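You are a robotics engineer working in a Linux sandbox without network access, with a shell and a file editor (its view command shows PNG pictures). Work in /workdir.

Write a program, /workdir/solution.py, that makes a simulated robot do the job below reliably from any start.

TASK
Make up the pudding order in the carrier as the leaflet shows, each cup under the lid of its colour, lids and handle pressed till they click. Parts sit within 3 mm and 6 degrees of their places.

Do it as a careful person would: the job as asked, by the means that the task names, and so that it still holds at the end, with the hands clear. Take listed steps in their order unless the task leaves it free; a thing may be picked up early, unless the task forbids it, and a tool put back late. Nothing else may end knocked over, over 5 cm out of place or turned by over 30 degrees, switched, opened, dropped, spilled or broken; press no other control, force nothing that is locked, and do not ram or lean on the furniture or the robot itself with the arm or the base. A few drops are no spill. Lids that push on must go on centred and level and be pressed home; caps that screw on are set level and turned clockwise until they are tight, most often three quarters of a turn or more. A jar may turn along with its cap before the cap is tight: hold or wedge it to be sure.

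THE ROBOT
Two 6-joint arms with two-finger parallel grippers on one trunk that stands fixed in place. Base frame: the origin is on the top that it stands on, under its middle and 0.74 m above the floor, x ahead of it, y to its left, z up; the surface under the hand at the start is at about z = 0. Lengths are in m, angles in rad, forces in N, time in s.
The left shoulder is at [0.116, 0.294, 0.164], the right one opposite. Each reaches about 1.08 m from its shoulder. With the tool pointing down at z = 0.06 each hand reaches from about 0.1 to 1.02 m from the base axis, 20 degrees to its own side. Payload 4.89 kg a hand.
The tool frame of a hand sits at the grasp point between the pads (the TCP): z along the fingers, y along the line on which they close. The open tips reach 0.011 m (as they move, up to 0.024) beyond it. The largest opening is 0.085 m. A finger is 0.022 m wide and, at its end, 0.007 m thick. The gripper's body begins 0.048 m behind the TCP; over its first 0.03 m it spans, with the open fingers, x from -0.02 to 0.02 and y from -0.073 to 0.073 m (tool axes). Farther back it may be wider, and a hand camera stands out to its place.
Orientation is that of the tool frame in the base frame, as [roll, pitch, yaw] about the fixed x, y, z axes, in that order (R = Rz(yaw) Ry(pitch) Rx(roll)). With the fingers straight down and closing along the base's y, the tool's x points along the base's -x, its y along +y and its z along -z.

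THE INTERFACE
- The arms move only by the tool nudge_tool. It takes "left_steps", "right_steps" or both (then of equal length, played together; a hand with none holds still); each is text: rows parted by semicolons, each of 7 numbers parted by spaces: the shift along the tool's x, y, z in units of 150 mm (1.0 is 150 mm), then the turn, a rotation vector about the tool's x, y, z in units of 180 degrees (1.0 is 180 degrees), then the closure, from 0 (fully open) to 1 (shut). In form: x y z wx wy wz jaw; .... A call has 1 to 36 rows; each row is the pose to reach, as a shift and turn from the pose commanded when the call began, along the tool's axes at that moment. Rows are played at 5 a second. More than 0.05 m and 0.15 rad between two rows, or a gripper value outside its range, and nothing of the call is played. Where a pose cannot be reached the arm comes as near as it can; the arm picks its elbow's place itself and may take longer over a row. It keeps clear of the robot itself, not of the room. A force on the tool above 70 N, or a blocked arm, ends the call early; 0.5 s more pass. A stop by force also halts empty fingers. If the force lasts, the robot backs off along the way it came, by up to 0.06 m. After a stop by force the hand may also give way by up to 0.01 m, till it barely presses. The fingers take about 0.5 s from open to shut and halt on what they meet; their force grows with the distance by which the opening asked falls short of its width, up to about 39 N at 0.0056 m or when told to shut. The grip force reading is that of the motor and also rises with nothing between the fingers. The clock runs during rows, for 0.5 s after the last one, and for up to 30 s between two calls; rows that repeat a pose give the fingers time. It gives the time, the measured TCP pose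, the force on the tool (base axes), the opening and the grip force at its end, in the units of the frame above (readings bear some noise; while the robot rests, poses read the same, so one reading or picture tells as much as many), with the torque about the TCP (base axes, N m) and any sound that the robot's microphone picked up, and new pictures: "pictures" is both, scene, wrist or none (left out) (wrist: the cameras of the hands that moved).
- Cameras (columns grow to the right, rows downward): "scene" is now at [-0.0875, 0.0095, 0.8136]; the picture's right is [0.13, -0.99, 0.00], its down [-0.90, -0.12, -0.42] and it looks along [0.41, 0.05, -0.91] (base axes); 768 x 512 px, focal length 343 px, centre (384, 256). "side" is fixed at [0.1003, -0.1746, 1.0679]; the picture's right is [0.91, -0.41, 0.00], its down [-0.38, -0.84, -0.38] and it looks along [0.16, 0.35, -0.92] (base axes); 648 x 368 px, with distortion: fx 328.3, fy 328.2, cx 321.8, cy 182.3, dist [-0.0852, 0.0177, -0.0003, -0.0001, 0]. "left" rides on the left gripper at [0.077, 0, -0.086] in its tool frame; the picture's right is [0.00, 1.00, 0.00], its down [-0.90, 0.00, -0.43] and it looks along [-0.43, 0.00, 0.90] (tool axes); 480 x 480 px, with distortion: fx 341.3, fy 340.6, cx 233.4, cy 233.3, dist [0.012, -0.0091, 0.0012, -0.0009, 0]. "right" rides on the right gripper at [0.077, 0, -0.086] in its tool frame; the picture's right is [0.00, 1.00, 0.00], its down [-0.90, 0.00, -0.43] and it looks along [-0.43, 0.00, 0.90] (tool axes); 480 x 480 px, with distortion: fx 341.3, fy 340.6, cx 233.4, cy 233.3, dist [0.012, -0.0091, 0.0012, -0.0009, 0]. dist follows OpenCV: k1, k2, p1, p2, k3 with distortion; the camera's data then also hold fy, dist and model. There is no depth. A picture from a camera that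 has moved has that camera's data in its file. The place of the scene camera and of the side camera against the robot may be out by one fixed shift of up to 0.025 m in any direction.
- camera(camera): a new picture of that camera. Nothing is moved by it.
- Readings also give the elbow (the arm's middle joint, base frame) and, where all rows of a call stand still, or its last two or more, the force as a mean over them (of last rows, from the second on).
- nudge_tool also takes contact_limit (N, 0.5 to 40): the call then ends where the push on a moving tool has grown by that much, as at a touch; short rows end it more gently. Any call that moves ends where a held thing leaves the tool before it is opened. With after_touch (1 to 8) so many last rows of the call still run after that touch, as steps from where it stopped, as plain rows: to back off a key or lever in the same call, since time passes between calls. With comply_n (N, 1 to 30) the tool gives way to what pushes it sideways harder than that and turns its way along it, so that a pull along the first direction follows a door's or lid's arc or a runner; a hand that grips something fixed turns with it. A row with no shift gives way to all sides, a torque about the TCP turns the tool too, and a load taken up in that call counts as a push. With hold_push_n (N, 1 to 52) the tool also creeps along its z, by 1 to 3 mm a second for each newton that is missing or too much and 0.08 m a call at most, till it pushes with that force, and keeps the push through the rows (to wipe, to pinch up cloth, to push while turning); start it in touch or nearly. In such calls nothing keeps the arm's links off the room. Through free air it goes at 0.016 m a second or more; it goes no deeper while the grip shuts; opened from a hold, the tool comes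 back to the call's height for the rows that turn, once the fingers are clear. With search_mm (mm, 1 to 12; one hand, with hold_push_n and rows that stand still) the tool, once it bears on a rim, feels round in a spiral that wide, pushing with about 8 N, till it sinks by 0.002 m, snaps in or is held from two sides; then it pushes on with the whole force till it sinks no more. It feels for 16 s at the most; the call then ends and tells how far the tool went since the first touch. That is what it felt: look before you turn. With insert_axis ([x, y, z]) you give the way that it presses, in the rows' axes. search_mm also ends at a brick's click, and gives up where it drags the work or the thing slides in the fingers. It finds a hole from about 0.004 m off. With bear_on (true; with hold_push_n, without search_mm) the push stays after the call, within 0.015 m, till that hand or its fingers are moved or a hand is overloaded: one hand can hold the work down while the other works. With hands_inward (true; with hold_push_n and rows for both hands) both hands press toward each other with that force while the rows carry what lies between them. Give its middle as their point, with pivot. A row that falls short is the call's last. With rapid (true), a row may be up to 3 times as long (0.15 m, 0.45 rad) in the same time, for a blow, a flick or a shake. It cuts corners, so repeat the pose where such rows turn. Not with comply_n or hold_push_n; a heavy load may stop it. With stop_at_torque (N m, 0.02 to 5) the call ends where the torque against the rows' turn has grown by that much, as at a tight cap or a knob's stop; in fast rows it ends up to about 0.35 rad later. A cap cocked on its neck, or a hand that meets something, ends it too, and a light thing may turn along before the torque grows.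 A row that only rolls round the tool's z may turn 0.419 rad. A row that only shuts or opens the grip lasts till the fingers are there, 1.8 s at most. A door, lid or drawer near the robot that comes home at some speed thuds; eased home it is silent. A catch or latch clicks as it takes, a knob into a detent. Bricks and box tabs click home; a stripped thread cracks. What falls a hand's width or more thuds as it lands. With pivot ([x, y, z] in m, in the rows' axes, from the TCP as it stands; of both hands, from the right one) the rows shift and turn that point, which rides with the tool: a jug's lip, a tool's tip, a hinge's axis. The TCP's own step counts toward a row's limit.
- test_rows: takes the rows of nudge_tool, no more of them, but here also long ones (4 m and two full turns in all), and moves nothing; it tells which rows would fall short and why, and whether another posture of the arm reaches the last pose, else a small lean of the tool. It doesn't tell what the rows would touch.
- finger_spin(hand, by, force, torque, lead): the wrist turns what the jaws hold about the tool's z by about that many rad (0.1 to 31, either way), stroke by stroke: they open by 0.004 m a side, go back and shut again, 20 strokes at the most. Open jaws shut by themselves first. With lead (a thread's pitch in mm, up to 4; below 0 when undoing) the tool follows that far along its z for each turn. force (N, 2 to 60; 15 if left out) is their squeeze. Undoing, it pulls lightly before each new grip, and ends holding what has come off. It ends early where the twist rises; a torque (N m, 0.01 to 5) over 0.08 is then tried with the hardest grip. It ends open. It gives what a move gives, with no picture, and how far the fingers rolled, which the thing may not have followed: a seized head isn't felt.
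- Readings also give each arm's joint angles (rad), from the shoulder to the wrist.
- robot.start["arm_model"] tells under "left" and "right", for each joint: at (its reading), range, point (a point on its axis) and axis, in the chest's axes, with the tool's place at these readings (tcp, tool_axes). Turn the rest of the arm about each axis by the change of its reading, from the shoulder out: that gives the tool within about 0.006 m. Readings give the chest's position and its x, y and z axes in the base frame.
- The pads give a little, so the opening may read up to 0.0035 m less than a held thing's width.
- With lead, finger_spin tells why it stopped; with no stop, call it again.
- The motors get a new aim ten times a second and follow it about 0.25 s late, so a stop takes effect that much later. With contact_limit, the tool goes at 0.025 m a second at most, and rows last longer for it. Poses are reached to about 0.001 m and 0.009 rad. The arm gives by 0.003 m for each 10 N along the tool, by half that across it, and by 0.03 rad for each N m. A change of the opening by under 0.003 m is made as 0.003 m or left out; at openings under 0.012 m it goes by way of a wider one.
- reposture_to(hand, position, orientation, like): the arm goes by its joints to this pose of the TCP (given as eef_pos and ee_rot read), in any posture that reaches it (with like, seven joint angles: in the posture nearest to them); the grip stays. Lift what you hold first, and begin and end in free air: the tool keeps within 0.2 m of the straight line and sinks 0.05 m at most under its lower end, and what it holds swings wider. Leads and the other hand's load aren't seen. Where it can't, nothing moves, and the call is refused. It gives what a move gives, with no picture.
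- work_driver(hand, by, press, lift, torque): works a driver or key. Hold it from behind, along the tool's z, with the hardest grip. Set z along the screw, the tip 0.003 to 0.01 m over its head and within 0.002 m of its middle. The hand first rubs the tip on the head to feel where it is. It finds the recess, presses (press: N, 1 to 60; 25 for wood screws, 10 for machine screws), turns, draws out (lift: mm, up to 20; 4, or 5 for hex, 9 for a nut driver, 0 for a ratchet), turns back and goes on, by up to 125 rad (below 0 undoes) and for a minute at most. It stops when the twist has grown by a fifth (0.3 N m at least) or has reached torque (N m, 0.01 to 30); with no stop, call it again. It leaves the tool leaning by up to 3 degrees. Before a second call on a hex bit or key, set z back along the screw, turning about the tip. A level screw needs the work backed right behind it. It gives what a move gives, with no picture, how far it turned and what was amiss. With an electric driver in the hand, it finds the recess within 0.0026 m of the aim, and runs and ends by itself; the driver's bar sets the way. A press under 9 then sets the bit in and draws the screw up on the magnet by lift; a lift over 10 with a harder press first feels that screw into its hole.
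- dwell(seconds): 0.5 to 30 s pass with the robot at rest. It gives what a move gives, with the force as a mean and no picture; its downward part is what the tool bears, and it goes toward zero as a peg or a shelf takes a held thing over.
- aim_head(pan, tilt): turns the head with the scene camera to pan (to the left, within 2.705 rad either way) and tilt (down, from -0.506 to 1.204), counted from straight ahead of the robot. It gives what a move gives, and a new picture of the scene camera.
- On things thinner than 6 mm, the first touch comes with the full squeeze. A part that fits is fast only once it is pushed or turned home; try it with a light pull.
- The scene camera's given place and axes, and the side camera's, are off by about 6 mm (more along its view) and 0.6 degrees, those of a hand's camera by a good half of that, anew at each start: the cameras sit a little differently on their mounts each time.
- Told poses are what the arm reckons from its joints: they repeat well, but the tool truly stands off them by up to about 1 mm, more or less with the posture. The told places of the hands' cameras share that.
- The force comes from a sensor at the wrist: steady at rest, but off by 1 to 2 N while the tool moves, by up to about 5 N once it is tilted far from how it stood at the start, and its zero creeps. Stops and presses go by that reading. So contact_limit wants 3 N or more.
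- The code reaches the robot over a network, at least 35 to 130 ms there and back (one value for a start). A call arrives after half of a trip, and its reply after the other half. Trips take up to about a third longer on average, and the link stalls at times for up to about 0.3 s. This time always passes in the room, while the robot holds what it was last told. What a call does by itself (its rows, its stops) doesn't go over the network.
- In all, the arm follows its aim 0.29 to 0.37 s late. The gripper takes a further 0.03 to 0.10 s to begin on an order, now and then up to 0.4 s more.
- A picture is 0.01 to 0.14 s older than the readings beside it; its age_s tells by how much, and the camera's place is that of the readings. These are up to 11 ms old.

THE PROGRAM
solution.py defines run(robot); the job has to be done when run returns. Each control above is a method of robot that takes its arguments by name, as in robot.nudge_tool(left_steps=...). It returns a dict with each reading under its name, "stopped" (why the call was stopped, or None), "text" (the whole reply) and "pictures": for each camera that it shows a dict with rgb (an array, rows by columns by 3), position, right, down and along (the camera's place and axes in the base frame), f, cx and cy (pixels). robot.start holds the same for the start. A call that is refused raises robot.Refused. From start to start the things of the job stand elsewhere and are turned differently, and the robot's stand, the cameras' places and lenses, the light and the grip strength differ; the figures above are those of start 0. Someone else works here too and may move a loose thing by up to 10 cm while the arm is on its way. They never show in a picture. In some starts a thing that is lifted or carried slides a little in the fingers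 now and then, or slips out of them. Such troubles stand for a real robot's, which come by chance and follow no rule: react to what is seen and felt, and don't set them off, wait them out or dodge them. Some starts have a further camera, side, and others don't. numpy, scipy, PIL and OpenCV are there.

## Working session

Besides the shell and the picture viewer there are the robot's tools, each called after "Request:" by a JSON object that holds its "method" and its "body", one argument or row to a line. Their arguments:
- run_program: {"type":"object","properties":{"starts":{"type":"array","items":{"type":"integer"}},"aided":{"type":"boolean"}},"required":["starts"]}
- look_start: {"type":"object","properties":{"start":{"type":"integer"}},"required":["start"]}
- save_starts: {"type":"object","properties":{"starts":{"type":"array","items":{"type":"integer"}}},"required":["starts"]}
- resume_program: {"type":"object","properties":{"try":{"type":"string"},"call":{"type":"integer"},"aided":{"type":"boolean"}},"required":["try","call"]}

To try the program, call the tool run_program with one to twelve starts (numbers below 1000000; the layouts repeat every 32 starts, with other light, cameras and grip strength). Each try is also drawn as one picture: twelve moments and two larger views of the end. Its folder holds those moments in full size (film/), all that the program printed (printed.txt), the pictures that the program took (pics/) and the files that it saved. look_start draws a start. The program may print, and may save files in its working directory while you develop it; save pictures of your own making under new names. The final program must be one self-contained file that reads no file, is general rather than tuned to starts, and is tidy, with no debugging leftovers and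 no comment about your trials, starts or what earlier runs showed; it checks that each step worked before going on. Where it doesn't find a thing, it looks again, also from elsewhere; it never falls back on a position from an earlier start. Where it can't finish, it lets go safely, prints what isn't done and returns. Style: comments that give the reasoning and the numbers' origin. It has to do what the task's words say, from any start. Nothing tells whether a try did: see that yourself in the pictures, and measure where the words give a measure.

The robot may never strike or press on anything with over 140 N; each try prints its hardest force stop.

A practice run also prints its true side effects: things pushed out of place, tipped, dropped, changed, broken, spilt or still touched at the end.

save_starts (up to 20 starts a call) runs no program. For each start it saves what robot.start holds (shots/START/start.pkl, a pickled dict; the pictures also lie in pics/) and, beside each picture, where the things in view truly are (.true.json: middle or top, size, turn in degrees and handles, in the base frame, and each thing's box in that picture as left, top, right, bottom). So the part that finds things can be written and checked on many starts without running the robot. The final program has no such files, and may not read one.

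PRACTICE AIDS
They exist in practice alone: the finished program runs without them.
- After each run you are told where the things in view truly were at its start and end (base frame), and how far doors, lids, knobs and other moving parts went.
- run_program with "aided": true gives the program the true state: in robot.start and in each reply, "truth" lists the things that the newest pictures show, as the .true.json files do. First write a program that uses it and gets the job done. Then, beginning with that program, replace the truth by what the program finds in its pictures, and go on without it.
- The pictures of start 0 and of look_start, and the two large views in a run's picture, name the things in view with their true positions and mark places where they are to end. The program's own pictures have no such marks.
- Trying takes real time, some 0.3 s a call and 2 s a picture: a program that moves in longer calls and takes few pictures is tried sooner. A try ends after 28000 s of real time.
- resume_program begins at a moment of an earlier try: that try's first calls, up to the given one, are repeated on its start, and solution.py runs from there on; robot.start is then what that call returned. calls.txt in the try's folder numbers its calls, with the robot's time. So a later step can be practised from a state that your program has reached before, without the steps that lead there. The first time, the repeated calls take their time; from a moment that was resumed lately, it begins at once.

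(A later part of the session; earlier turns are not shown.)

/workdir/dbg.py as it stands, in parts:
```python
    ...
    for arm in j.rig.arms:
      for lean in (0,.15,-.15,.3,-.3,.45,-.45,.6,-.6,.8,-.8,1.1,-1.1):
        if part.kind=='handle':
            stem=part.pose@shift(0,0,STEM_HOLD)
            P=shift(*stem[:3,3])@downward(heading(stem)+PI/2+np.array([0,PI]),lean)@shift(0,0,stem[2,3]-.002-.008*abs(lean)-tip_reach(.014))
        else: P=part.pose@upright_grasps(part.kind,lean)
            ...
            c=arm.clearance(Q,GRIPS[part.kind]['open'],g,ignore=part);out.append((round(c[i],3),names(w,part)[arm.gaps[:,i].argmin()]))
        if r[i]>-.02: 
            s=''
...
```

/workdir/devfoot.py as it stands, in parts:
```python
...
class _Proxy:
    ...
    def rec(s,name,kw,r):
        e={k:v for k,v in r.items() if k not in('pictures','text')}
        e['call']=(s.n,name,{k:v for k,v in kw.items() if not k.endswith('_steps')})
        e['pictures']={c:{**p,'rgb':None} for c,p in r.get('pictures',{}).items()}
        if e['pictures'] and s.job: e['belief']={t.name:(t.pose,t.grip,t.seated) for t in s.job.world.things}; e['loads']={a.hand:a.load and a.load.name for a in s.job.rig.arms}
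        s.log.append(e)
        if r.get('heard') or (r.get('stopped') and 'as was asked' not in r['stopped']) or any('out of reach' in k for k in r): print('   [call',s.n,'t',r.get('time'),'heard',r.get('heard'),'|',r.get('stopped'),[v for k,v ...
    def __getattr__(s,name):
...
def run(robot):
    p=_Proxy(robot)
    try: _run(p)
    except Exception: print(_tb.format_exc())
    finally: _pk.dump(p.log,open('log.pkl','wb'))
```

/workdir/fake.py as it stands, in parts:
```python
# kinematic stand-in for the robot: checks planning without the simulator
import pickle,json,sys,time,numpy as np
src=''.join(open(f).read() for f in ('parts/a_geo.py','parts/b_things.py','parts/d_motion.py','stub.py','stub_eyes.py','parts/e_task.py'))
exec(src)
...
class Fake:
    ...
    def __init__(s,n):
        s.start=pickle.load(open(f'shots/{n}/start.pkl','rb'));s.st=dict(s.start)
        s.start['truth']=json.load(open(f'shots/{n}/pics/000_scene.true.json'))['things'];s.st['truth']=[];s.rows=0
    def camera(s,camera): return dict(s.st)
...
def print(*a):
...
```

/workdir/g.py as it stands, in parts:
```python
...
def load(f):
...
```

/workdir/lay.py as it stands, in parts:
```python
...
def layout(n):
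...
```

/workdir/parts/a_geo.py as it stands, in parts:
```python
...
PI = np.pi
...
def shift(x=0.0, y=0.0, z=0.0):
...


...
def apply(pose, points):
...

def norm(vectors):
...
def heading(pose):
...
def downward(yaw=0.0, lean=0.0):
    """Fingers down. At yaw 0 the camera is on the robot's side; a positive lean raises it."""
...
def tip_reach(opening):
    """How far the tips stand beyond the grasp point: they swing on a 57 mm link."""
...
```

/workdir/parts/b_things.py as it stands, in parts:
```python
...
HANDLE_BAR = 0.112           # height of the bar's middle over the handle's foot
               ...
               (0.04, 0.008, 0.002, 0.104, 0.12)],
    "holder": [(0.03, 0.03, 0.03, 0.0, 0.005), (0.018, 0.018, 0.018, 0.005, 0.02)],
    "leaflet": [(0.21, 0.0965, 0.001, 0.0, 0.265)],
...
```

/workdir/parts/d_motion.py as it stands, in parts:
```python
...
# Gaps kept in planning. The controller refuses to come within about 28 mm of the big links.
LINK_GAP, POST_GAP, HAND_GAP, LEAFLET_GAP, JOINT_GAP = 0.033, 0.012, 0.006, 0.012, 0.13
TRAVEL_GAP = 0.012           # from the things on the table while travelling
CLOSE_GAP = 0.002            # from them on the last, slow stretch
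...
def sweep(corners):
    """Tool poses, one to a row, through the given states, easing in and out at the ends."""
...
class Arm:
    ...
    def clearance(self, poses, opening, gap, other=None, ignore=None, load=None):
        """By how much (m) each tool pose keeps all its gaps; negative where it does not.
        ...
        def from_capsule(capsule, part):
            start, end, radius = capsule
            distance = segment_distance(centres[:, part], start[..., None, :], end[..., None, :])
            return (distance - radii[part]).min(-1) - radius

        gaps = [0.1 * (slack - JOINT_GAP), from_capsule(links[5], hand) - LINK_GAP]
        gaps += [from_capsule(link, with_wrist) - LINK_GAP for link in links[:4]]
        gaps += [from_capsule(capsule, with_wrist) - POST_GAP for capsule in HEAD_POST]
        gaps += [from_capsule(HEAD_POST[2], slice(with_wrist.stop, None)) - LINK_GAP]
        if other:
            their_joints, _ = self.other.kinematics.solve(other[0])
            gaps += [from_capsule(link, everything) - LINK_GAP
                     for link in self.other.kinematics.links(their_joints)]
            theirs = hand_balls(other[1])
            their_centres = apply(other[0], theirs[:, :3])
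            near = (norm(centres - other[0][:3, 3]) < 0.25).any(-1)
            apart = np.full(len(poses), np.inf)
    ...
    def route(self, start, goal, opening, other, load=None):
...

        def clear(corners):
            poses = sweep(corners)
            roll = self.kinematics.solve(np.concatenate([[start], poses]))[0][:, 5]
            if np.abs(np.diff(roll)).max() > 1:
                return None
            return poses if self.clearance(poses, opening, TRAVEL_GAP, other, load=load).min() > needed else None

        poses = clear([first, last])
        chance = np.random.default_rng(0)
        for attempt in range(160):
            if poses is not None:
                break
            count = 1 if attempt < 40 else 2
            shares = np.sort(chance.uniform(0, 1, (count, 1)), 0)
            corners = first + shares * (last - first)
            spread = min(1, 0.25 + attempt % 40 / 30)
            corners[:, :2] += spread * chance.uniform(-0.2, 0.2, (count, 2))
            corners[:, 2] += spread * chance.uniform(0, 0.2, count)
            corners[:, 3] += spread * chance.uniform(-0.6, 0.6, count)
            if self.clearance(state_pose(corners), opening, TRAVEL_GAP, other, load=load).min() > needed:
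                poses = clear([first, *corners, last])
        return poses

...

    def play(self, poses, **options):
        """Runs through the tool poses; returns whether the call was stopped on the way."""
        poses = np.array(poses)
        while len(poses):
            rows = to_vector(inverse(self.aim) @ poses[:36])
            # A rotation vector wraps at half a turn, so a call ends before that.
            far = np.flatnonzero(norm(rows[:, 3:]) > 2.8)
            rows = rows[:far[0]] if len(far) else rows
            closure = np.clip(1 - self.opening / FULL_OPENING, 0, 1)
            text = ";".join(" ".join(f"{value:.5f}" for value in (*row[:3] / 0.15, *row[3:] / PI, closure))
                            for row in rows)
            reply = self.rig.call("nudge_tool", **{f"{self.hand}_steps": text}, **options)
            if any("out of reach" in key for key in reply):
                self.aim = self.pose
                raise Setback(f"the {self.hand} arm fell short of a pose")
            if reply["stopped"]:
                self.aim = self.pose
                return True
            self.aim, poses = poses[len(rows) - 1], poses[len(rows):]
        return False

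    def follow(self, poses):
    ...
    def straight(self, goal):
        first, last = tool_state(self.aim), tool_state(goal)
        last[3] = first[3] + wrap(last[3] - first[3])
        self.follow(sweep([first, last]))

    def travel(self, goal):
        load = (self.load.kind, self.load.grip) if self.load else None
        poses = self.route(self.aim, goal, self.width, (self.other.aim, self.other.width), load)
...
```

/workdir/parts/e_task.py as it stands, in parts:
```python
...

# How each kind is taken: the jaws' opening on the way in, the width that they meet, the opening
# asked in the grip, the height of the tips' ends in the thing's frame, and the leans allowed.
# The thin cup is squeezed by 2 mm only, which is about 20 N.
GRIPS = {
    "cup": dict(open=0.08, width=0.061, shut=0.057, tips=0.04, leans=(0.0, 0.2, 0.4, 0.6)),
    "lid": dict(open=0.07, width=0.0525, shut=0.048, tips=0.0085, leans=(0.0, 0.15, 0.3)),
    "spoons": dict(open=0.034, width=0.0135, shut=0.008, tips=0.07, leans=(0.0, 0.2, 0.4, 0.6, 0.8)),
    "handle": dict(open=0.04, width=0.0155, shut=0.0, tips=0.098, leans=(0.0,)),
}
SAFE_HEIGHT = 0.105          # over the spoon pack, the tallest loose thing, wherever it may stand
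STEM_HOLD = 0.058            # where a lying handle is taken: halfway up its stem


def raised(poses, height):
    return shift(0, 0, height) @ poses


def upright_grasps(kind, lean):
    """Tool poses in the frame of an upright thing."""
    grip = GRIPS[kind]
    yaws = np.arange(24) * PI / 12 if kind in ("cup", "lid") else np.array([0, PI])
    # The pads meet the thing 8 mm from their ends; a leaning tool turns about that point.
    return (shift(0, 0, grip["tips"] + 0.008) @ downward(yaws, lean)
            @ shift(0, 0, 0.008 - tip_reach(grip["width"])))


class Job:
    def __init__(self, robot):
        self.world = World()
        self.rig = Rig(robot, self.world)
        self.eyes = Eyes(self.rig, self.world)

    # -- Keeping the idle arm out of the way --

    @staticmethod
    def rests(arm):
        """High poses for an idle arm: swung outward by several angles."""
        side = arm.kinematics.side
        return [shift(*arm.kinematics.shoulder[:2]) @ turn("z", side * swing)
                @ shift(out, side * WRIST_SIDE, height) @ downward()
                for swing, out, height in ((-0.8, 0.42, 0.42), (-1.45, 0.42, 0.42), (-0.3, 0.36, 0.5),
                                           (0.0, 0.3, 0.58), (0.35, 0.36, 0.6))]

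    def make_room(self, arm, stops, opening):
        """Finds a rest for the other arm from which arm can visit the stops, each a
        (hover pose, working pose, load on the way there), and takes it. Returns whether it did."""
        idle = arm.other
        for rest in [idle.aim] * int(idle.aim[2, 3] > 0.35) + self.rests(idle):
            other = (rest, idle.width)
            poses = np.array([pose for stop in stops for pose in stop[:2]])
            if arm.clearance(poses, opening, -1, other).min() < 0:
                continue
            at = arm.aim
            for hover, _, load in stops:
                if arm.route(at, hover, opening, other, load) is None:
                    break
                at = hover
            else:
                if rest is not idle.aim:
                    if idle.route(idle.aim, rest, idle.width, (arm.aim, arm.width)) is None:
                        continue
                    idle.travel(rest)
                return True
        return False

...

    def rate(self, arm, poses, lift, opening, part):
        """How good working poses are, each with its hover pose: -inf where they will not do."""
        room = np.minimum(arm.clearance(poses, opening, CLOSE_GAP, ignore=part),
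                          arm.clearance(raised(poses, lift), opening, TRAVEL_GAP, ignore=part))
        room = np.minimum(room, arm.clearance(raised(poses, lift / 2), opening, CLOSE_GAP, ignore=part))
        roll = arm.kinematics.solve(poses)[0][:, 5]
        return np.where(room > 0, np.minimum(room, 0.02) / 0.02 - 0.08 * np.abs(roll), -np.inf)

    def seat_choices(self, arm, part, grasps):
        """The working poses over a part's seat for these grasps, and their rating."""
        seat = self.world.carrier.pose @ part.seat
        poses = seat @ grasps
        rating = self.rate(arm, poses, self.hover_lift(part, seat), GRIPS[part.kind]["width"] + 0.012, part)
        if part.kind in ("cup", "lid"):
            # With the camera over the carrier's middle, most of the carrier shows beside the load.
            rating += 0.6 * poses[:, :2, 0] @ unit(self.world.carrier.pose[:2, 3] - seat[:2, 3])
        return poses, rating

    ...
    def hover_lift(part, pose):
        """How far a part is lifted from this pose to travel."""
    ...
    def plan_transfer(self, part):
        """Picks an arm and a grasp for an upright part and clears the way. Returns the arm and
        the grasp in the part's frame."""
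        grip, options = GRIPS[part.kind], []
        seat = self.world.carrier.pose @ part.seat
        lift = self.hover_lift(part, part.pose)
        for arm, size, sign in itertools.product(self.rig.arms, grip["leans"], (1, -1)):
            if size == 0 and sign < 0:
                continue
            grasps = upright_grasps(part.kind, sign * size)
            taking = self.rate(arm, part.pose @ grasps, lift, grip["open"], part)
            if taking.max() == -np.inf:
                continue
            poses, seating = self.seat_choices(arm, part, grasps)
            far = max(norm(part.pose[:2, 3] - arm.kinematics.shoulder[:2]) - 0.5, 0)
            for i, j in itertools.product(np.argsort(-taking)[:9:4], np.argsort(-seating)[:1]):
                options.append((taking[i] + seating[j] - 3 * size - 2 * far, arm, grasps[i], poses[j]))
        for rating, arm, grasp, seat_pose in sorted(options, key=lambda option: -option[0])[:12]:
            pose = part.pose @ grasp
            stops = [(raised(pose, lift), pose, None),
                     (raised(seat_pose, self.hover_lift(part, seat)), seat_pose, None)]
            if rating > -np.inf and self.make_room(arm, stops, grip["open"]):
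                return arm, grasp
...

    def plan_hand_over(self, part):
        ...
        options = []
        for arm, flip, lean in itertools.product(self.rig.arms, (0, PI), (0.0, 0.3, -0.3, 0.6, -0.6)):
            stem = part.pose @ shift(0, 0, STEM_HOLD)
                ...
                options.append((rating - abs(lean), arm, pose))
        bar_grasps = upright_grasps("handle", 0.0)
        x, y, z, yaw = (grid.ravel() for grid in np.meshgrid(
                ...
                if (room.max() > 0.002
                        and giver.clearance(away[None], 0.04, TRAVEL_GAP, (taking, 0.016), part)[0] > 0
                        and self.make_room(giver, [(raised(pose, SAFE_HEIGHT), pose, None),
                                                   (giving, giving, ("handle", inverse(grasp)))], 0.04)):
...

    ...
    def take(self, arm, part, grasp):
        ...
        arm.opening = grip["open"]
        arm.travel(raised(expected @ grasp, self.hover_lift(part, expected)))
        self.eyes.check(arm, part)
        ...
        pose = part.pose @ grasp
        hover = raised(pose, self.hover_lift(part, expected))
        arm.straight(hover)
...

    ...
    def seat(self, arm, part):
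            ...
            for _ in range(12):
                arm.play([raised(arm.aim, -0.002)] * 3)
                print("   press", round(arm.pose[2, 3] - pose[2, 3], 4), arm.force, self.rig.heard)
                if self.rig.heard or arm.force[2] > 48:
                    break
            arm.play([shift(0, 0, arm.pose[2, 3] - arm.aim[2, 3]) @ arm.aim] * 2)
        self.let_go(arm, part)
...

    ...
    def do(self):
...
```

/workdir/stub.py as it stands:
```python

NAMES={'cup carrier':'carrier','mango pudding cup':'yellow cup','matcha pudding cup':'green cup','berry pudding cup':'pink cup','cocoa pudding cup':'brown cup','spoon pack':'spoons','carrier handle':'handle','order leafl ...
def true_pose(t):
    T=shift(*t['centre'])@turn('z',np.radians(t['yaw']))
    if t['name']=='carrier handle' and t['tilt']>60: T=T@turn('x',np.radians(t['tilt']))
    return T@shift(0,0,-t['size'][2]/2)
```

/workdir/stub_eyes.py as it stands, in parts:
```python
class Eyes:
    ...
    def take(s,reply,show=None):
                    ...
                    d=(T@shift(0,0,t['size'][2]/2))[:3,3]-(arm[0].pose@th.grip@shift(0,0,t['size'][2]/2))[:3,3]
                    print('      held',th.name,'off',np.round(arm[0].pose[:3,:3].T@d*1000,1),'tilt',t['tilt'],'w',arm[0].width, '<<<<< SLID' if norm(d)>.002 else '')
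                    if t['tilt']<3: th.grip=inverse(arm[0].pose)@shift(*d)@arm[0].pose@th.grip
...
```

View /workdir/v/m.png

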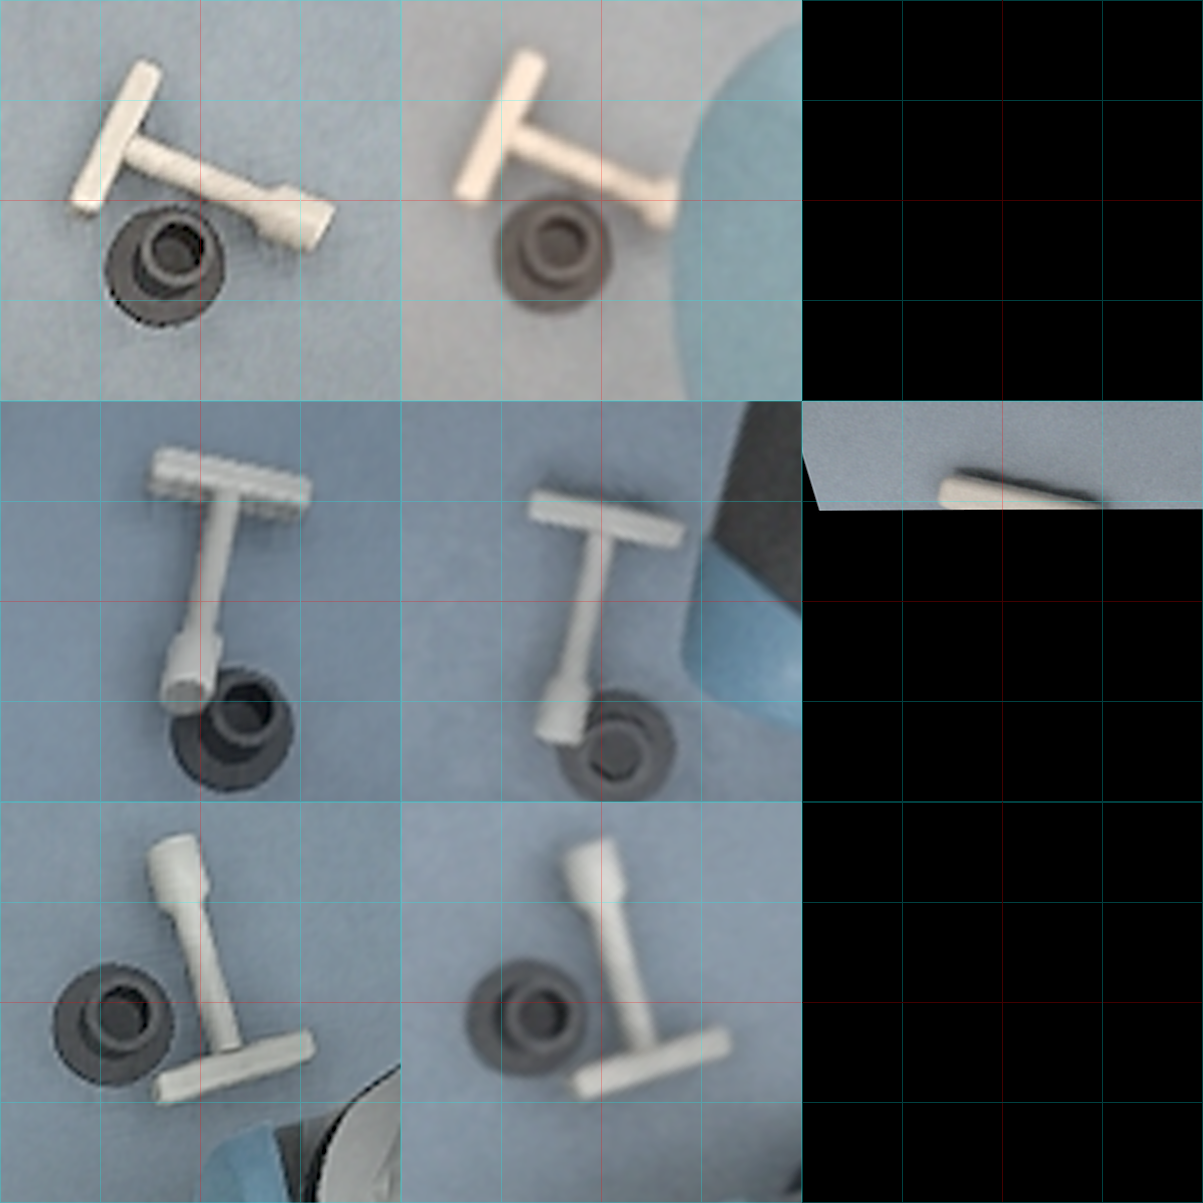

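```bash
cd /workdir && python3 - <<'EOF'
import re
p='parts/e_task.py';s=open(p).read()
a=s.index('# How each kind is taken');b=s.index('class Job:')
s=s[:a]+'''# How each kind is taken: the jaws' opening on the way in, the width that they meet, the opening
# asked in the grip, the height on the thing where the pads meet it, how far that is from the
# pads' ends, and the leans allowed. The thin cup is squeezed by 4 mm only, which is about 25 N.
GRIPS = {
    "cup": dict(open=0.08, width=0.061, shut=0.057, at=0.058, depth=0.018, leans=(0, 0.2, 0.4, 0.6)),
    "lid": dict(open=0.07, width=0.0525, shut=0.046, at=0.0125, depth=0.0045, leans=(0, 0.15, 0.3, 0.45)),
    "spoons": dict(open=0.032, width=0.014, shut=0.008, at=0.079, depth=0.009, leans=(0, 0.2, 0.4, 0.6, 0.75)),
    "handle": dict(open=0.03, width=0.0155, shut=0.0, at=HANDLE_BAR, depth=0.014, leans=(0,)),
}
SAFE_HEIGHT = 0.105          # over the spoon pack, the tallest loose thing, wherever it may stand


def raised(poses, height):
    return shift(0, 0, height) @ poses


def pad_pose(yaw, lean, depth, width):
    """Tool poses that put a point of the pads, depth from their ends, at the origin. On low
    things a leaning tool uses the pads' lower corner, which would otherwise hit what is below."""
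    corner = np.clip(-0.04 * lean, -0.007, 0.007) if depth < 0.008 else 0
    return downward(yaw, lean) @ shift(-corner, 0, depth - tip_reach(width))


def upright_grasps(kind, lean):
    """Tool poses in the frame of an upright thing."""
    grip = GRIPS[kind]
    count = {"cup": 24, "lid": 24, "spoons": 4, "handle": 2}[kind]
    return shift(0, 0, grip["at"]) @ pad_pose(np.arange(count) * 2 * PI / count, lean, grip["depth"], grip["width"])


'''+s[b:]
s=s.replace('''                for swing, out, height in ((-0.8, 0.42, 0.42), (-1.45, 0.42, 0.42), (-0.3, 0.36, 0.5),
                                           (0.0, 0.3, 0.58), (0.35, 0.36, 0.6))]''','''                for swing, out, height in ((-0.8, 0.42, 0.42), (-1.45, 0.42, 0.42), (-0.3, 0.36, 0.5),
                                           (0.0, 0.3, 0.58), (0.35, 0.26, 0.68), (0.7, 0.22, 0.7),
                                           (-2.2, 0.3, 0.55), (-2.7, 0.3, 0.55))]''')
a=s.index('        for arm, flip, lean in itertools.product(self.rig.arms, (0, PI)');b=s.index('        bar_grasps =')
s=s[:a]+'''        for arm, flip, lean, at, depth in itertools.product(
                self.rig.arms, (0, PI), (0, 0.3, -0.3, 0.6, -0.6), (0.058, 0.048, 0.068, 0.078), (0.0075, 0.005)):
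            stem = part.pose @ shift(0, 0, at)
            pose = shift(*stem[:3, 3]) @ pad_pose(heading(stem) + PI / 2 + flip, lean, depth, 0.014)
            rating = self.rate(arm, pose[None], SAFE_HEIGHT, GRIPS["handle"]["open"], part)[0]
            # Leaning toward the bar, the fingers would lie on it.
            if rating > -np.inf and pose[:3, 2] @ part.pose[:3, 2] > -(0.085 - at) / 0.06:
                options.append((rating - abs(lean) - 20 * abs(at - 0.058) + 100 * depth, arm, pose))
'''+s[b:]
open(p,'w').write(s)
p='parts/d_motion.py';s=open(p).read()
s=s.replace('''        poses = clear([first, last])
''','''        poses = clear([first, last])
        if poses is None:
            # An arc round the arm's own base.
            base = self.kinematics.shoulder[:2] @ (1, 1j)
            arc = np.linspace(first, last, 7)
            round_base = base + np.exp(np.linspace(*np.log(arc[[0, -1], :2] @ (1, 1j) - base), 7))
            arc[:, 0], arc[:, 1] = round_base.real, round_base.imag
            poses = clear(arc)
''')
s=s.replace("0.033, 0.012, 0.006, 0.012, 0.13","0.031, 0.007, 0.006, 0.012, 0.13")
open(p,'w').write(s)
p='parts/b_things.py';s=open(p).read()
s=s.replace("(0.03, 0.03, 0.03, 0.0, 0.005), (0.018, 0.018, 0.018, 0.005, 0.02)","(0.03, 0.03, 0.03, 0.0, 0.003), (0.017, 0.017, 0.017, 0.0, 0.02)")
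open(p,'w').write(s)
EOF
python3 - <<'EOF'
exec(open('/workdir/parts/a_geo.py').read())
# which corner is lower for positive lean
for x in(-.011,.011): print(x,apply(downward(0,.3),np.array([[x,0,0]]))[0,2])
EOF
cat > fall.sh <<'EOF'
cd /workdir; (timeout 550 python3 fake.py $(seq 0 15) > /tmp/f1.txt 2>&1 &  timeout 550 python3 fake.py $(seq 16 31) > /tmp/f2.txt 2>&1; wait); cat /tmp/f1.txt /tmp/f2.txt | awk '/START/{s=$2} /FAIL|SETBACK|Error|REST/{print s,$0} /cpu/{if($2>8)print s,$0}' | uniq
EOF
sed -i 's/^                    idle.travel(rest)/                    idle.travel(rest)\n                    if rest[0,3]<-.05 or rest[2,3]>.6: print("REST",tool_state(rest))/' parts/e_task.py; sh fall.sh
```

```text
-0.011 -0.0032507222732747316
0.011 0.0032507222732747316
0    REST [ 0.14 -0.18  0.7   0.7  -0.  ]
1    SETBACK no arm can bring the spoons to its place
3    REST [ 0.26  0.2   0.68 -0.35 -0.  ]
4    REST [ 0.26 -0.21  0.68  0.35 -0.  ]
9    REST [ 0.14  0.18  0.7  -0.7  -0.  ]
9   cpu 26.3 sim 415.4
11    REST [ 0.26 -0.2   0.68  0.35 -0.  ]
12   cpu 21.5 sim 426.0
14    SETBACK no way was found to stand the handle up
14   cpu 38.6 sim 380.6
15    REST [ 0.14  0.18  0.7  -0.7  -0.  ]
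16    REST [ 0.26  0.2   0.68 -0.35 -0.  ]
17    REST [ 0.26  0.21  0.68 -0.35 -0.  ]
17    REST [ 0.26 -0.2   0.68  0.35 -0.  ]
20    REST [ 0.14 -0.18  0.7   0.7  -0.  ]
27    REST [ 0.14  0.18  0.7  -0.7  -0.  ]
28    REST [ 0.26 -0.2   0.68  0.35 -0.  ]
29    REST [ 0.26 -0.21  0.68  0.35 -0.  ]
31    REST [ 0.14 -0.18  0.7   0.7  -0.  ]
```

```bash
cd /workdir && python3 - <<'EOF'
s=open('fake.py').read()
s=s.replace("s.start['truth']=json.load(open(f'shots/{n}/pics/000_scene.true.json'))['things']","s.start['truth']=[t for f in glob.glob(f'shots/{n}/pics/*.true.json') for t in json.load(open(f))['things']]").replace("import pickle,","import glob,pickle,")
open('fake.py','w').write(s)
s=open('dbg.py').read()
s=s.replace("stem=part.pose@shift(0,0,STEM_HOLD)","stem=part.pose@shift(0,0,.058)").replace("P=shift(*stem[:3,3])@downward(heading(stem)+PI/2+np.array([0,PI]),lean)@shift(0,0,stem[2,3]-.002-.008*abs(lean)-tip_reach(.014))","P=shift(*stem[:3,3])@pad_pose(heading(stem)+PI/2+np.array([0,PI]),lean,.0075,.014)").replace("if r[i]>-.02:","if r[i]>-.004:").replace("(0,.15,-.15,.3,-.3,.45,-.45,.6,-.6,.8,-.8,1.1,-1.1)","(0,.3,-.3,.6,-.6,.75,-.75,.9,-.9)")
open('dbg.py','w').write(s)
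from lay import *
for n in range(32):
    L=layout(n);mis=[k for k in NAMES.values() if k not in L]
    near=[(k,np.round(t['centre'][:2],2).tolist(),round(min(np.hypot(t['centre'][0]-.06,abs(t['centre'][1])-.42),9),3)) for k,t in L.items() if np.hypot(t['centre'][0]-.06,abs(t['centre'][1])-.42)<.155]
    if mis or near: print(n,'missing',mis,near)
EOF
python3 dbg.py 1:spoons 14:handle 2>&1 | sed 's/np.float64//g'
```

```text
0 missing ['holder'] [('green cup', [0.21, 0.39], np.float64(0.154)), ('spoons', [0.2, 0.5], np.float64(0.155))]
1 missing [] [('spoons', [0.18, 0.41], np.float64(0.126))]
2 missing [] [('brown cup', [0.06, 0.27], np.float64(0.153))]
3 missing [] [('green cup', [0.2, 0.39], np.float64(0.141))]
4 missing [] [('yellow cup', [0.11, 0.28], np.float64(0.153)), ('brown lid', [0.17, -0.34], np.float64(0.139))]
5 missing ['yellow cup'] []
8 missing [] [('brown cup', [0.2, 0.4], np.float64(0.144))]
9 missing [] [('spoons', [0.19, 0.34], np.float64(0.149))]
12 missing ['holder'] [('pink lid', [0.14, -0.3], np.float64(0.147))]
14 missing [] [('handle', [0.18, -0.35], np.float64(0.133))]
15 missing ['holder'] [('yellow cup', [0.2, 0.44], np.float64(0.143))]
19 missing ['yellow lid'] []
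20 missing [] [('pink lid', [0.15, -0.3], np.float64(0.145))]
22 missing ['holder'] []
24 missing ['holder'] []
27 missing [] [('pink lid', [0.06, -0.27], np.float64(0.153))]
30 missing [] [('pink lid', [0.19, -0.39], np.float64(0.131))]
== 1 spoons [0.185 0.407 0.   ] -83.0
left 0.75 0.12 ((0.006), 'ped') ((-0.004), 'shoulder') 0.3423362131913391
left -0.75 -3.02 ((0.006), 'joint') ((-0.004), 'shoulder') 0.32150926305898614
left 0.9 0.12 ((0.007), 'ped') ((-0.001), 'shoulder') 0.2405060032594569
left -0.9 -3.02 ((-0.0), 'joint') ((-0.001), 'shoulder') 0.2186122123729819
right 0.3 -1.45 ((0.011), 'pole2') ((0.024), 'joint') 0.2961281101716367
right -0.3 1.69 ((0.011), 'pole2') ((0.027), 'pole2') 0.2762836128950338
right 0.6 -1.45 ((0.023), 'joint') ((0.023), 'joint') 0.32799913196223746
right -0.6 1.69 ((0.028), 'pole2') ((0.05), 'pole2') 0.2883565841345633
right 0.75 -1.45 ((0.02), 'joint') ((0.02), 'joint') 0.31262794809593547
right -0.75 1.69 ((0.031), 'pole2') ((0.054), 'pole2') 0.29305986002521284
right 0.9 -1.45 ((0.016), 'joint') ((0.016), 'joint') 0.2153837447850797
right -0.9 1.69 ((0.032), 'pole2') ((0.053), 'pole2') 0.25233652328085876
== 14 handle [ 0.168 -0.413  0.013] 173.0
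left 0.3 1.45 ((0.016), 'pole2') ((0.025), 'joint') 
left -0.3 -1.69 ((0.016), 'pole2') ((0.04), 'pole2') 
left 0.6 1.45 ((0.024), 'joint') ((0.024), 'joint') 
left -0.6 -1.69 ((0.025), 'room') ((0.057), 'pole2') 
left 0.75 1.45 ((0.021), 'joint') ((0.021), 'joint') 
left -0.75 -1.69 ((0.013), 'room') ((0.057), 'pole2') 
left 0.9 1.45 ((0.017), 'joint') ((0.017), 'joint') 
right 0.75 1.45 ((-0.001), 'ped') ((0.006), 'forearm') 
right -0.75 -1.69 ((-0.001), 'ped') ((0.013), 'ped') 
right 0.9 1.45 ((0.001), 'ped') ((0.003), 'forearm') 
```

```bash
cd /workdir && python3 - <<'EOF'
p='parts/e_task.py';s=open(p).read()
s=s.replace('''def pad_pose(''','''def backed(poses, height):
    """Tool poses drawn back along their fingers until they are so much higher."""
    return poses @ shift(0, 0, height / poses[..., 2, 2])


def pad_pose(''')
s=s.replace('''    def rate(self, arm, poses, lift, opening, part):
        """How good working poses are, each with its hover pose: -inf where they will not do."""
        room = np.minimum(arm.clearance(poses, opening, CLOSE_GAP, ignore=part),
                          arm.clearance(raised(poses, lift), opening, TRAVEL_GAP, ignore=part))
        room = np.minimum(room, arm.clearance(raised(poses, lift / 2), opening, CLOSE_GAP, ignore=part))
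''','''    def rate(self, arm, poses, hovers, opening, part):
        """How good working poses are, each with its hover pose: -inf where they will not do."""
        room = np.minimum.reduce([arm.clearance(stop, opening, gap, ignore=part) for stop, gap in (
            (poses, CLOSE_GAP), ((poses + hovers) / 2, CLOSE_GAP), (hovers, TRAVEL_GAP))])
''')
s=s.replace("self.rate(arm, poses, self.hover_lift(part, seat), GRIPS","self.rate(arm, poses, raised(poses, self.hover_lift(part, seat)), GRIPS")
s=s.replace('''self.rate(arm, part.pose @ grasps, lift, grip["open"], part)''','''self.rate(arm, part.pose @ grasps, backed(part.pose @ grasps, lift), grip["open"], part)''')
s=s.replace("stops = [(raised(pose, lift), pose, None),","stops = [(backed(pose, lift), pose, None),")
s=s.replace('''self.rate(arm, pose[None], SAFE_HEIGHT, GRIPS["handle"]["open"], part)[0]
            # Leaning toward the bar, the fingers would lie on it.
            if rating > -np.inf and pose[:3, 2] @ part.pose[:3, 2] > -(0.085 - at) / 0.06:''','''self.rate(arm, pose[None], backed(pose, SAFE_HEIGHT)[None], GRIPS["handle"]["open"], part)[0]
            if rating > -np.inf:''')
s=s.replace("[(raised(pose, SAFE_HEIGHT), pose, None),","[(backed(pose, SAFE_HEIGHT), pose, None),")
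s=s.replace("arm.travel(raised(expected @ grasp,","arm.travel(backed(expected @ grasp,").replace("hover = raised(pose, self.hover_lift(part, expected))","hover = backed(pose, self.hover_lift(part, expected))")
s=s.replace("leans=(0, 0.2, 0.4, 0.6, 0.75))","leans=(0, 0.2, 0.4, 0.6, 0.8))")
open(p,'w').write(s)
p='parts/d_motion.py';s=open(p).read()
s=s.replace("slice(with_wrist.stop, None)) - LINK_GAP]","slice(with_wrist.stop, None)) - POLE_GAP]").replace("LINK_GAP, POST_GAP, HAND_GAP, LEAFLET_GAP, JOINT_GAP = 0.031,","LINK_GAP, POLE_GAP, POST_GAP, HAND_GAP, LEAFLET_GAP, JOINT_GAP = 0.031, 0.026,")
open(p,'w').write(s)
EOF
sh fall.sh | grep -v REST
```

```text
9   cpu 28.3 sim 415.4
12   cpu 24.2 sim 425.8
14   cpu 9.6 sim 420.2
```

```bash
cd /workdir && cat > aided.sh <<'EOF'
cd /workdir; cat parts/a_geo.py parts/b_things.py parts/d_motion.py stub.py stub_eyes.py parts/e_task.py devfoot.py > solution.py; python3 -c "import solution"
EOF
sh aided.sh
```

```text
(no output)
```

Request:
{"method": "run_program", "body": {
  "starts": [2,3],
  "aided": true
}}

```text
start 2: the program ran to its end; ended at 406 s after 210 calls; force stops 0; side effects: none; picture: runs/009_start2/film.png
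truly, at the start (base frame, m): cup carrier middle [0.182, 0.102, 0.015], turned -10.0 degrees; mango pudding cup middle [0.245, 0.543, 0.03], turned 83.0 degrees; matcha pudding cup middle [0.432, 0.24, 0.03], turned -42.0 degrees; berry pudding cup middle [0.44, 0.089, 0.03], turned 84.0 degrees; cocoa pudding cup middle [0.061, 0.267, 0.03], turned -147.0 degrees; spoon pack middle [0.428, 0.365, 0.044], turned -115.0 degrees; yellow pudding lid middle [0.364, -0.157, 0.008], turned 110.0 degrees; green pudding lid middle [0.255, -0.06, 0.008], turned 90.0 degrees; pink pudding lid middle [0.217, -0.201, 0.008], turned -172.0 degrees; brown pudding lid middle [0.358, -0.004, 0.008], turned 164.0 degrees; carrier handle middle [0.249, -0.314, 0.011], turned -93.0 degrees; order leaflet middle [0.652, 0.088, 0.133], turned -93.0 degrees; handle holder middle [0.31, -0.265, 0.01], turned 90.0 degrees
truly, at the end (base frame, m): cup carrier middle [0.18, 0.102, 0.015], turned -10.0 degrees; matcha pudding cup middle [0.233, 0.14, 0.034], turned -11.0 degrees; berry pudding cup middle [0.126, 0.066, 0.034], turned -27.0 degrees; cocoa pudding cup middle [0.216, 0.049, 0.034], turned 110.0 degrees; spoon pack middle [0.167, 0.027, 0.048], turned 170.0 degrees; yellow pudding lid middle [0.143, 0.155, 0.068], turned -145.0 degrees; green pudding lid middle [0.233, 0.14, 0.068], turned 80.0 degrees; pink pudding lid middle [0.126, 0.066, 0.068], turned 126.0 degrees; brown pudding lid middle [0.216, 0.049, 0.068], turned 155.0 degrees; carrier handle middle [0.228, 0.083, 0.04], turned 74.0 degrees
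94 -0.    ]
      held pink lid off [ 0.3 -5.4  0.1] tilt 0 w 0.0517 <<<<< SLID
      held pink lid off [-1.   0.8  0. ] tilt 0 w 0.0517 
pink lid touch True height 0.0036960691930659206 xy [-0.0022 -0.0001] [ 0.8  0.5 -0.2]
   press 0.0023 [ 1.35 -0.22  0.01] []
   press 0.0012 [ 1.95 -0.6   2.33] []
   press 0.0009 [1.74 0.56 7.37] []
   press 0.0007 [ 1.76  2.26 12.91] []
   [call 129 t 257.3 heard snap | None [] ]
   press -0.0002 [ 1.74  2.31 15.75] ['snap']
      seated pink lid [-0.8  0.2  0. ] yaw -44 tilt 0
brown lid left [ 0.358  -0.004   0.0286 -0.8029 -0.    ]
      held brown lid off [ 0.2 -2.1  0.1] tilt 0 w 0.0521 <<<<< SLID
      held brown lid off [-0.   0.9 -0.2] tilt 0 w 0.0521 
brown lid touch True height 0.0013991551076271702 xy [-0.0009 -0.0001] [0.5 0.4 0.6]
   press 0.0013 [0.11 0.74 4.97] []
   press 0.0013 [-0.65  1.5  10.36] []
   [call 148 t 288.8 heard snap | None [] ]
   press 0.0001 [-1.97  1.37 13.64] ['snap']
      seated brown lid [-1.3  0.1  0. ] yaw -15 tilt 0
spoons left [ 0.428   0.365   0.0945 -0.4363 -0.    ]
      held spoons off [-0.5 -1.  -0.3] tilt 0 w 0.0177 
      held spoons off [-0.4  0.3  0. ] tilt 0 w 0.0177 
spoons touch True height 0.00010051491784172917 xy [ 0.0005 -0.0001] [ 0.1  0.2 -0.1]
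      seated spoons [ 0.4 -0.1  0. ] yaw 0 tilt 0
hand over left [ 0.251  -0.3141  0.0281 -0.0524 -0.    ] [ 0.237  -0.16    0.1874 -0.      1.6057] [ 0.22   -0.16    0.2525 -1.5708 -0.    ]
      held handle off [1.  0.  0.1] tilt 92 w 0.0141 
      held handle off [ 0.2 -0.2  1.1] tilt 0 w 0.0141 
      held handle off [-0.  0. -0.] tilt 0 w 0.0141 
touch False
      held handle off [ 0.  -0.  -0.1] tilt 0 w 0.0141 
taken 0.0163 [ 1.61 -0.36  1.6 ] [-1.8  -0.55 -4.24]
      held handle off [ 0. -1.  1.] tilt 1 w 0.016 
      held handle off [ 0. -0. -0.] tilt 1 w 0.016 
      held handle off [ 0.  -0.8  0. ] tilt 1 w 0.016 
handle touch True height 0.026200045535402422 xy [-0.0044  0.0006] [-0.5 -0.2  1.4]
   press 0.0262 [-0.6  -0.78  5.62] []
   press 0.0261 [-0.73 -1.04 10.33] []
   press 0.0261 [-0.39 -0.68 14.61] []
   press 0.026 [-0.97 -0.29 19.02] []
   press 0.0259 [-0.63 -1.15 23.77] []
   press 0.0259 [-0.95 -3.05 28.89] []
   press 0.0256 [-0.81 -4.27 33.48] []
   press 0.0253 [ 0.72 -4.56 35.5 ] []
   press 0.0248 [ 2.83 -4.76 38.99] []
   press 0.0228 [ 1.63 -3.43 39.04] []
   press 0.0203 [ 1.9  -3.73 39.19] []
   press 0.0185 [ 1.79 -4.19 39.58] []
      seated handle [-9.  -4.1 40.2] yaw 84 tilt 94

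start 3: the program ran to its end; ended at 432 s after 210 calls; force stops 0; side effects: none; picture: runs/009_start3/film.png
truly, at the start (base frame, m): cup carrier middle [0.209, 0.149, 0.015], turned 73.0 degrees; mango pudding cup middle [0.407, 0.116, 0.03], turned -104.0 degrees; matcha pudding cup middle [0.198, 0.393, 0.03], turned -79.0 degrees; berry pudding cup middle [0.358, 0.338, 0.03], turned -18.0 degrees; cocoa pudding cup middle [0.463, 0.424, 0.03], turned -158.0 degrees; spoon pack middle [0.305, 0.439, 0.044], turned -95.0 degrees; yellow pudding lid middle [0.423, -0.169, 0.008], turned -154.0 degrees; green pudding lid middle [0.205, -0.054, 0.008], turned -5.0 degrees; pink pudding lid middle [0.209, -0.215, 0.008], turned 66.0 degrees; brown pudding lid middle [0.38, -0.043, 0.008], turned 66.0 degrees; carrier handle middle [0.128, -0.191, 0.012], turned 126.0 degrees; order leaflet middle [0.613, 0.142, 0.133], turned -90.0 degrees; handle holder middle [0.31, -0.265, 0.01], turned 90.0 degrees
truly, at the end (base frame, m): cup carrier middle [0.209, 0.15, 0.015], turned 73.0 degrees; mango pudding cup middle [0.152, 0.12, 0.034], turned 132.0 degrees; matcha pudding cup middle [0.178, 0.208, 0.034], turned -108.0 degrees; berry pudding cup middle [0.24, 0.094, 0.034], turned -78.0 degrees; cocoa pudding cup middle [0.266, 0.18, 0.034], turned -151.0 degrees; spoon pack middle [0.283, 0.128, 0.048], turned -107.0 degrees; yellow pudding lid middle [0.152, 0.12, 0.068], turned 42.0 degrees; green pudding lid middle [0.178, 0.208, 0.068], turned 43.0 degrees; pink pudding lid middle [0.24, 0.094, 0.068], turned 88.0 degrees; brown pudding lid middle [0.266, 0.18, 0.068], turned 73.0 degrees; carrier handle middle [0.209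, 0.15, 0.064], turned -107.0 degrees
0006 [-1.64 -1.48  9.12] []
   [call 108 t 219.7 heard snap | None [] ]
   press -0.0002 [-2.28 -0.61 12.52] ['snap']
      seated green lid [0.4 0.6 0. ] yaw -29 tilt 0
pink lid left [ 0.209  -0.215   0.0286 -1.2043 -0.    ]
      held pink lid off [-0.6  1.2 -0.3] tilt 0 w 0.0524 
      held pink lid off [-0.1 -0.4 -0.2] tilt 0 w 0.0524 
pink lid touch True height 0.0016003209952616254 xy [-0.0001  0.001 ] [ 0.6 -0.4  2.1]
   press 0.0015 [ 0.26 -0.09  5.94] []
   press 0.0013 [ 0.14 -0.83 11.32] []
   [call 130 t 269.5 heard snap | None [] ]
   press 0.0 [-1.38  0.9  14.54] ['snap']
      seated pink lid [ 1.5 -0.   0. ] yaw 15 tilt 0
brown lid right [ 0.38   -0.043   0.0286  0.6283 -0.    ]
      held brown lid off [ 0.3  1.3 -0.4] tilt 0 w 0.0521 
      held brown lid off [-0.1  0.4  0.3] tilt 0 w 0.0521 
brown lid touch True height 0.003300652848438279 xy [-0.0015 -0.0006] [-1.   0.   0.2]
   press 0.0025 [-0.53  0.29  2.2 ] []
   press 0.002 [0.25 0.31 4.84] []
   press 0.0013 [0.71 1.26 7.72] []
   press 0.001 [ 1.28  1.9  10.27] []
   press 0.0002 [ 0.47  1.43 13.89] []
   [call 153 t 315.4 heard snap | None [] ]
   press -0.0003 [ 1.99  1.35 16.88] ['snap']
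      seated brown lid [-0.9  1.2  0. ] yaw 0 tilt 0
spoons left [ 0.305   0.439   0.0945 -0.0873 -0.    ]
      held spoons off [-0.1  0.3 -0.2] tilt 1 w 0.0175 
      held spoons off [ 0.3 -0.5  0.3] tilt 1 w 0.0175 
spoons touch True height 0.024197276216606486 xy [-0.0012 -0.0001] [ 0.9 -0.3 -0.5]
      seated spoons [-0.7  0.5  0. ] yaw 0 tilt 0
hand over left [ 0.1235 -0.1873  0.0281 -2.426  -0.    ] [ 0.237  -0.06    0.2374 -0.      1.6057] [ 0.22   -0.06    0.3025  1.5708 -0.    ]
      held handle off [-0.6 -0.8  0.8] tilt 92 w 0.0141 
      held handle off [ 0.3 -1.9  0.5] tilt 1 w 0.0141 <<<<< SLID
      held handle off [ 0. -0. -0.] tilt 1 w 0.0141 
touch False
      held handle off [-0.   0.1  0. ] tilt 1 w 0.0141 
taken 0.016 [0.9  0.66 0.65] [-5.72  0.21 -1.45]
      held handle off [0. 1. 1.] tilt 1 w 0.016 
      held handle off [0. 0. 0.] tilt 1 w 0.016 
      held handle off [ 0.6  0.6 -0.5] tilt 0 w 0.016 
handle touch True height 0.0015009462624132885 xy [-0.0011 -0.    ] [-0.8 -0.1  1.4]
   press 0.0014 [-0.48 -0.93  5.  ] []
   press 0.0013 [-0.89 -1.82  9.51] []
   press 0.0012 [-1.44 -2.67 13.99] []
   press 0.0011 [-1.05 -2.6  17.91] []
   [call 204 t 418.2 heard snap | None [] ]
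   press 0.0001 [-1.79 -5.51 21.14] ['snap']
      seated handle [0. 0. 0.] yaw 0 tilt 0
```

```bash
cd /workdir; python3 - <<'EOF'
p='parts/d_motion.py';s=open(p).read()
s=s.replace('''    def play(self, poses, **options):
        """Runs through the tool poses; returns whether the call was stopped on the way."""''','''    def play(self, poses, pressing=False, **options):
        """Runs through the tool poses; returns whether the call was stopped on the way.

        Rows count from the pose last commanded, which is never told. Unless the tool presses on
        something, the measured pose stands for it, so that no error can build up.
        """''')
s=s.replace("self.aim, poses = poses[len(rows) - 1], poses[len(rows):]","self.aim, poses = poses[len(rows) - 1] if pressing else self.pose, poses[len(rows):]")
s=s.replace('''        self.follow(sweep([first, last]))
''','''        self.follow(sweep([first, last]))
        if norm(self.pose[:3, 3] - goal[:3, 3]) > 0.0005:
            self.follow([goal])
''')
open(p,'w').write(s)
p='parts/e_task.py';s=open(p).read()
s=s.replace("arm.play([raised(arm.aim, -0.002)] * 3)","arm.play([raised(arm.aim, -0.002)] * 3, pressing=True)")
s=s.replace('''                print("   press", round(arm.pose[2, 3] - pose[2, 3], 4), arm.force, self.rig.heard)
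''','')
s=s.replace('''            arm.play([shift(0, 0, arm.pose[2, 3] - arm.aim[2, 3]) @ arm.aim] * 2)''','''            print("   press", round(arm.pose[2, 3] - pose[2, 3], 4), arm.force, self.rig.heard)
            arm.play([shift(0, 0, arm.pose[2, 3] - arm.aim[2, 3]) @ arm.aim] * 2)''')
open(p,'w').write(s)
s=open('stub_eyes.py').read()
s=s.replace("if arm: \n","if arm:\n").replace("print('      held',","norm(d)>.002 and print('      held',")
open('stub_eyes.py','w').write(s)
s=open('devfoot.py').read()
s=s.replace("if r.get('heard') or (","if (r.get('heard') and r['heard']!='snap') or (")
s=s.replace("    finally: _pk.dump(p.log,open('log.pkl','wb'))","    finally: _pk.dump(p.log,open('log.pkl','wb')); _out.close()")
s+='''
_out=open('notes.txt','w');_print=print
def print(*a):
    _print(*a,file=_out)
    if any(w in str(a) for w in('SETBACK','Traceback','NOT','Not done')): _print(*a)
'''
open('devfoot.py','w').write(s)
EOF
sh aided.sh; grep -hE "MOVED|SLID|SETBACK|heard [^s]" runs/009*/printed.txt
```

```text
      held pink lid off [ 0.3 -5.4  0.1] tilt 0 w 0.0517 <<<<< SLID
      held brown lid off [ 0.2 -2.1  0.1] tilt 0 w 0.0521 <<<<< SLID
      held handle off [ 0.3 -1.9  0.5] tilt 1 w 0.0141 <<<<< SLID
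```

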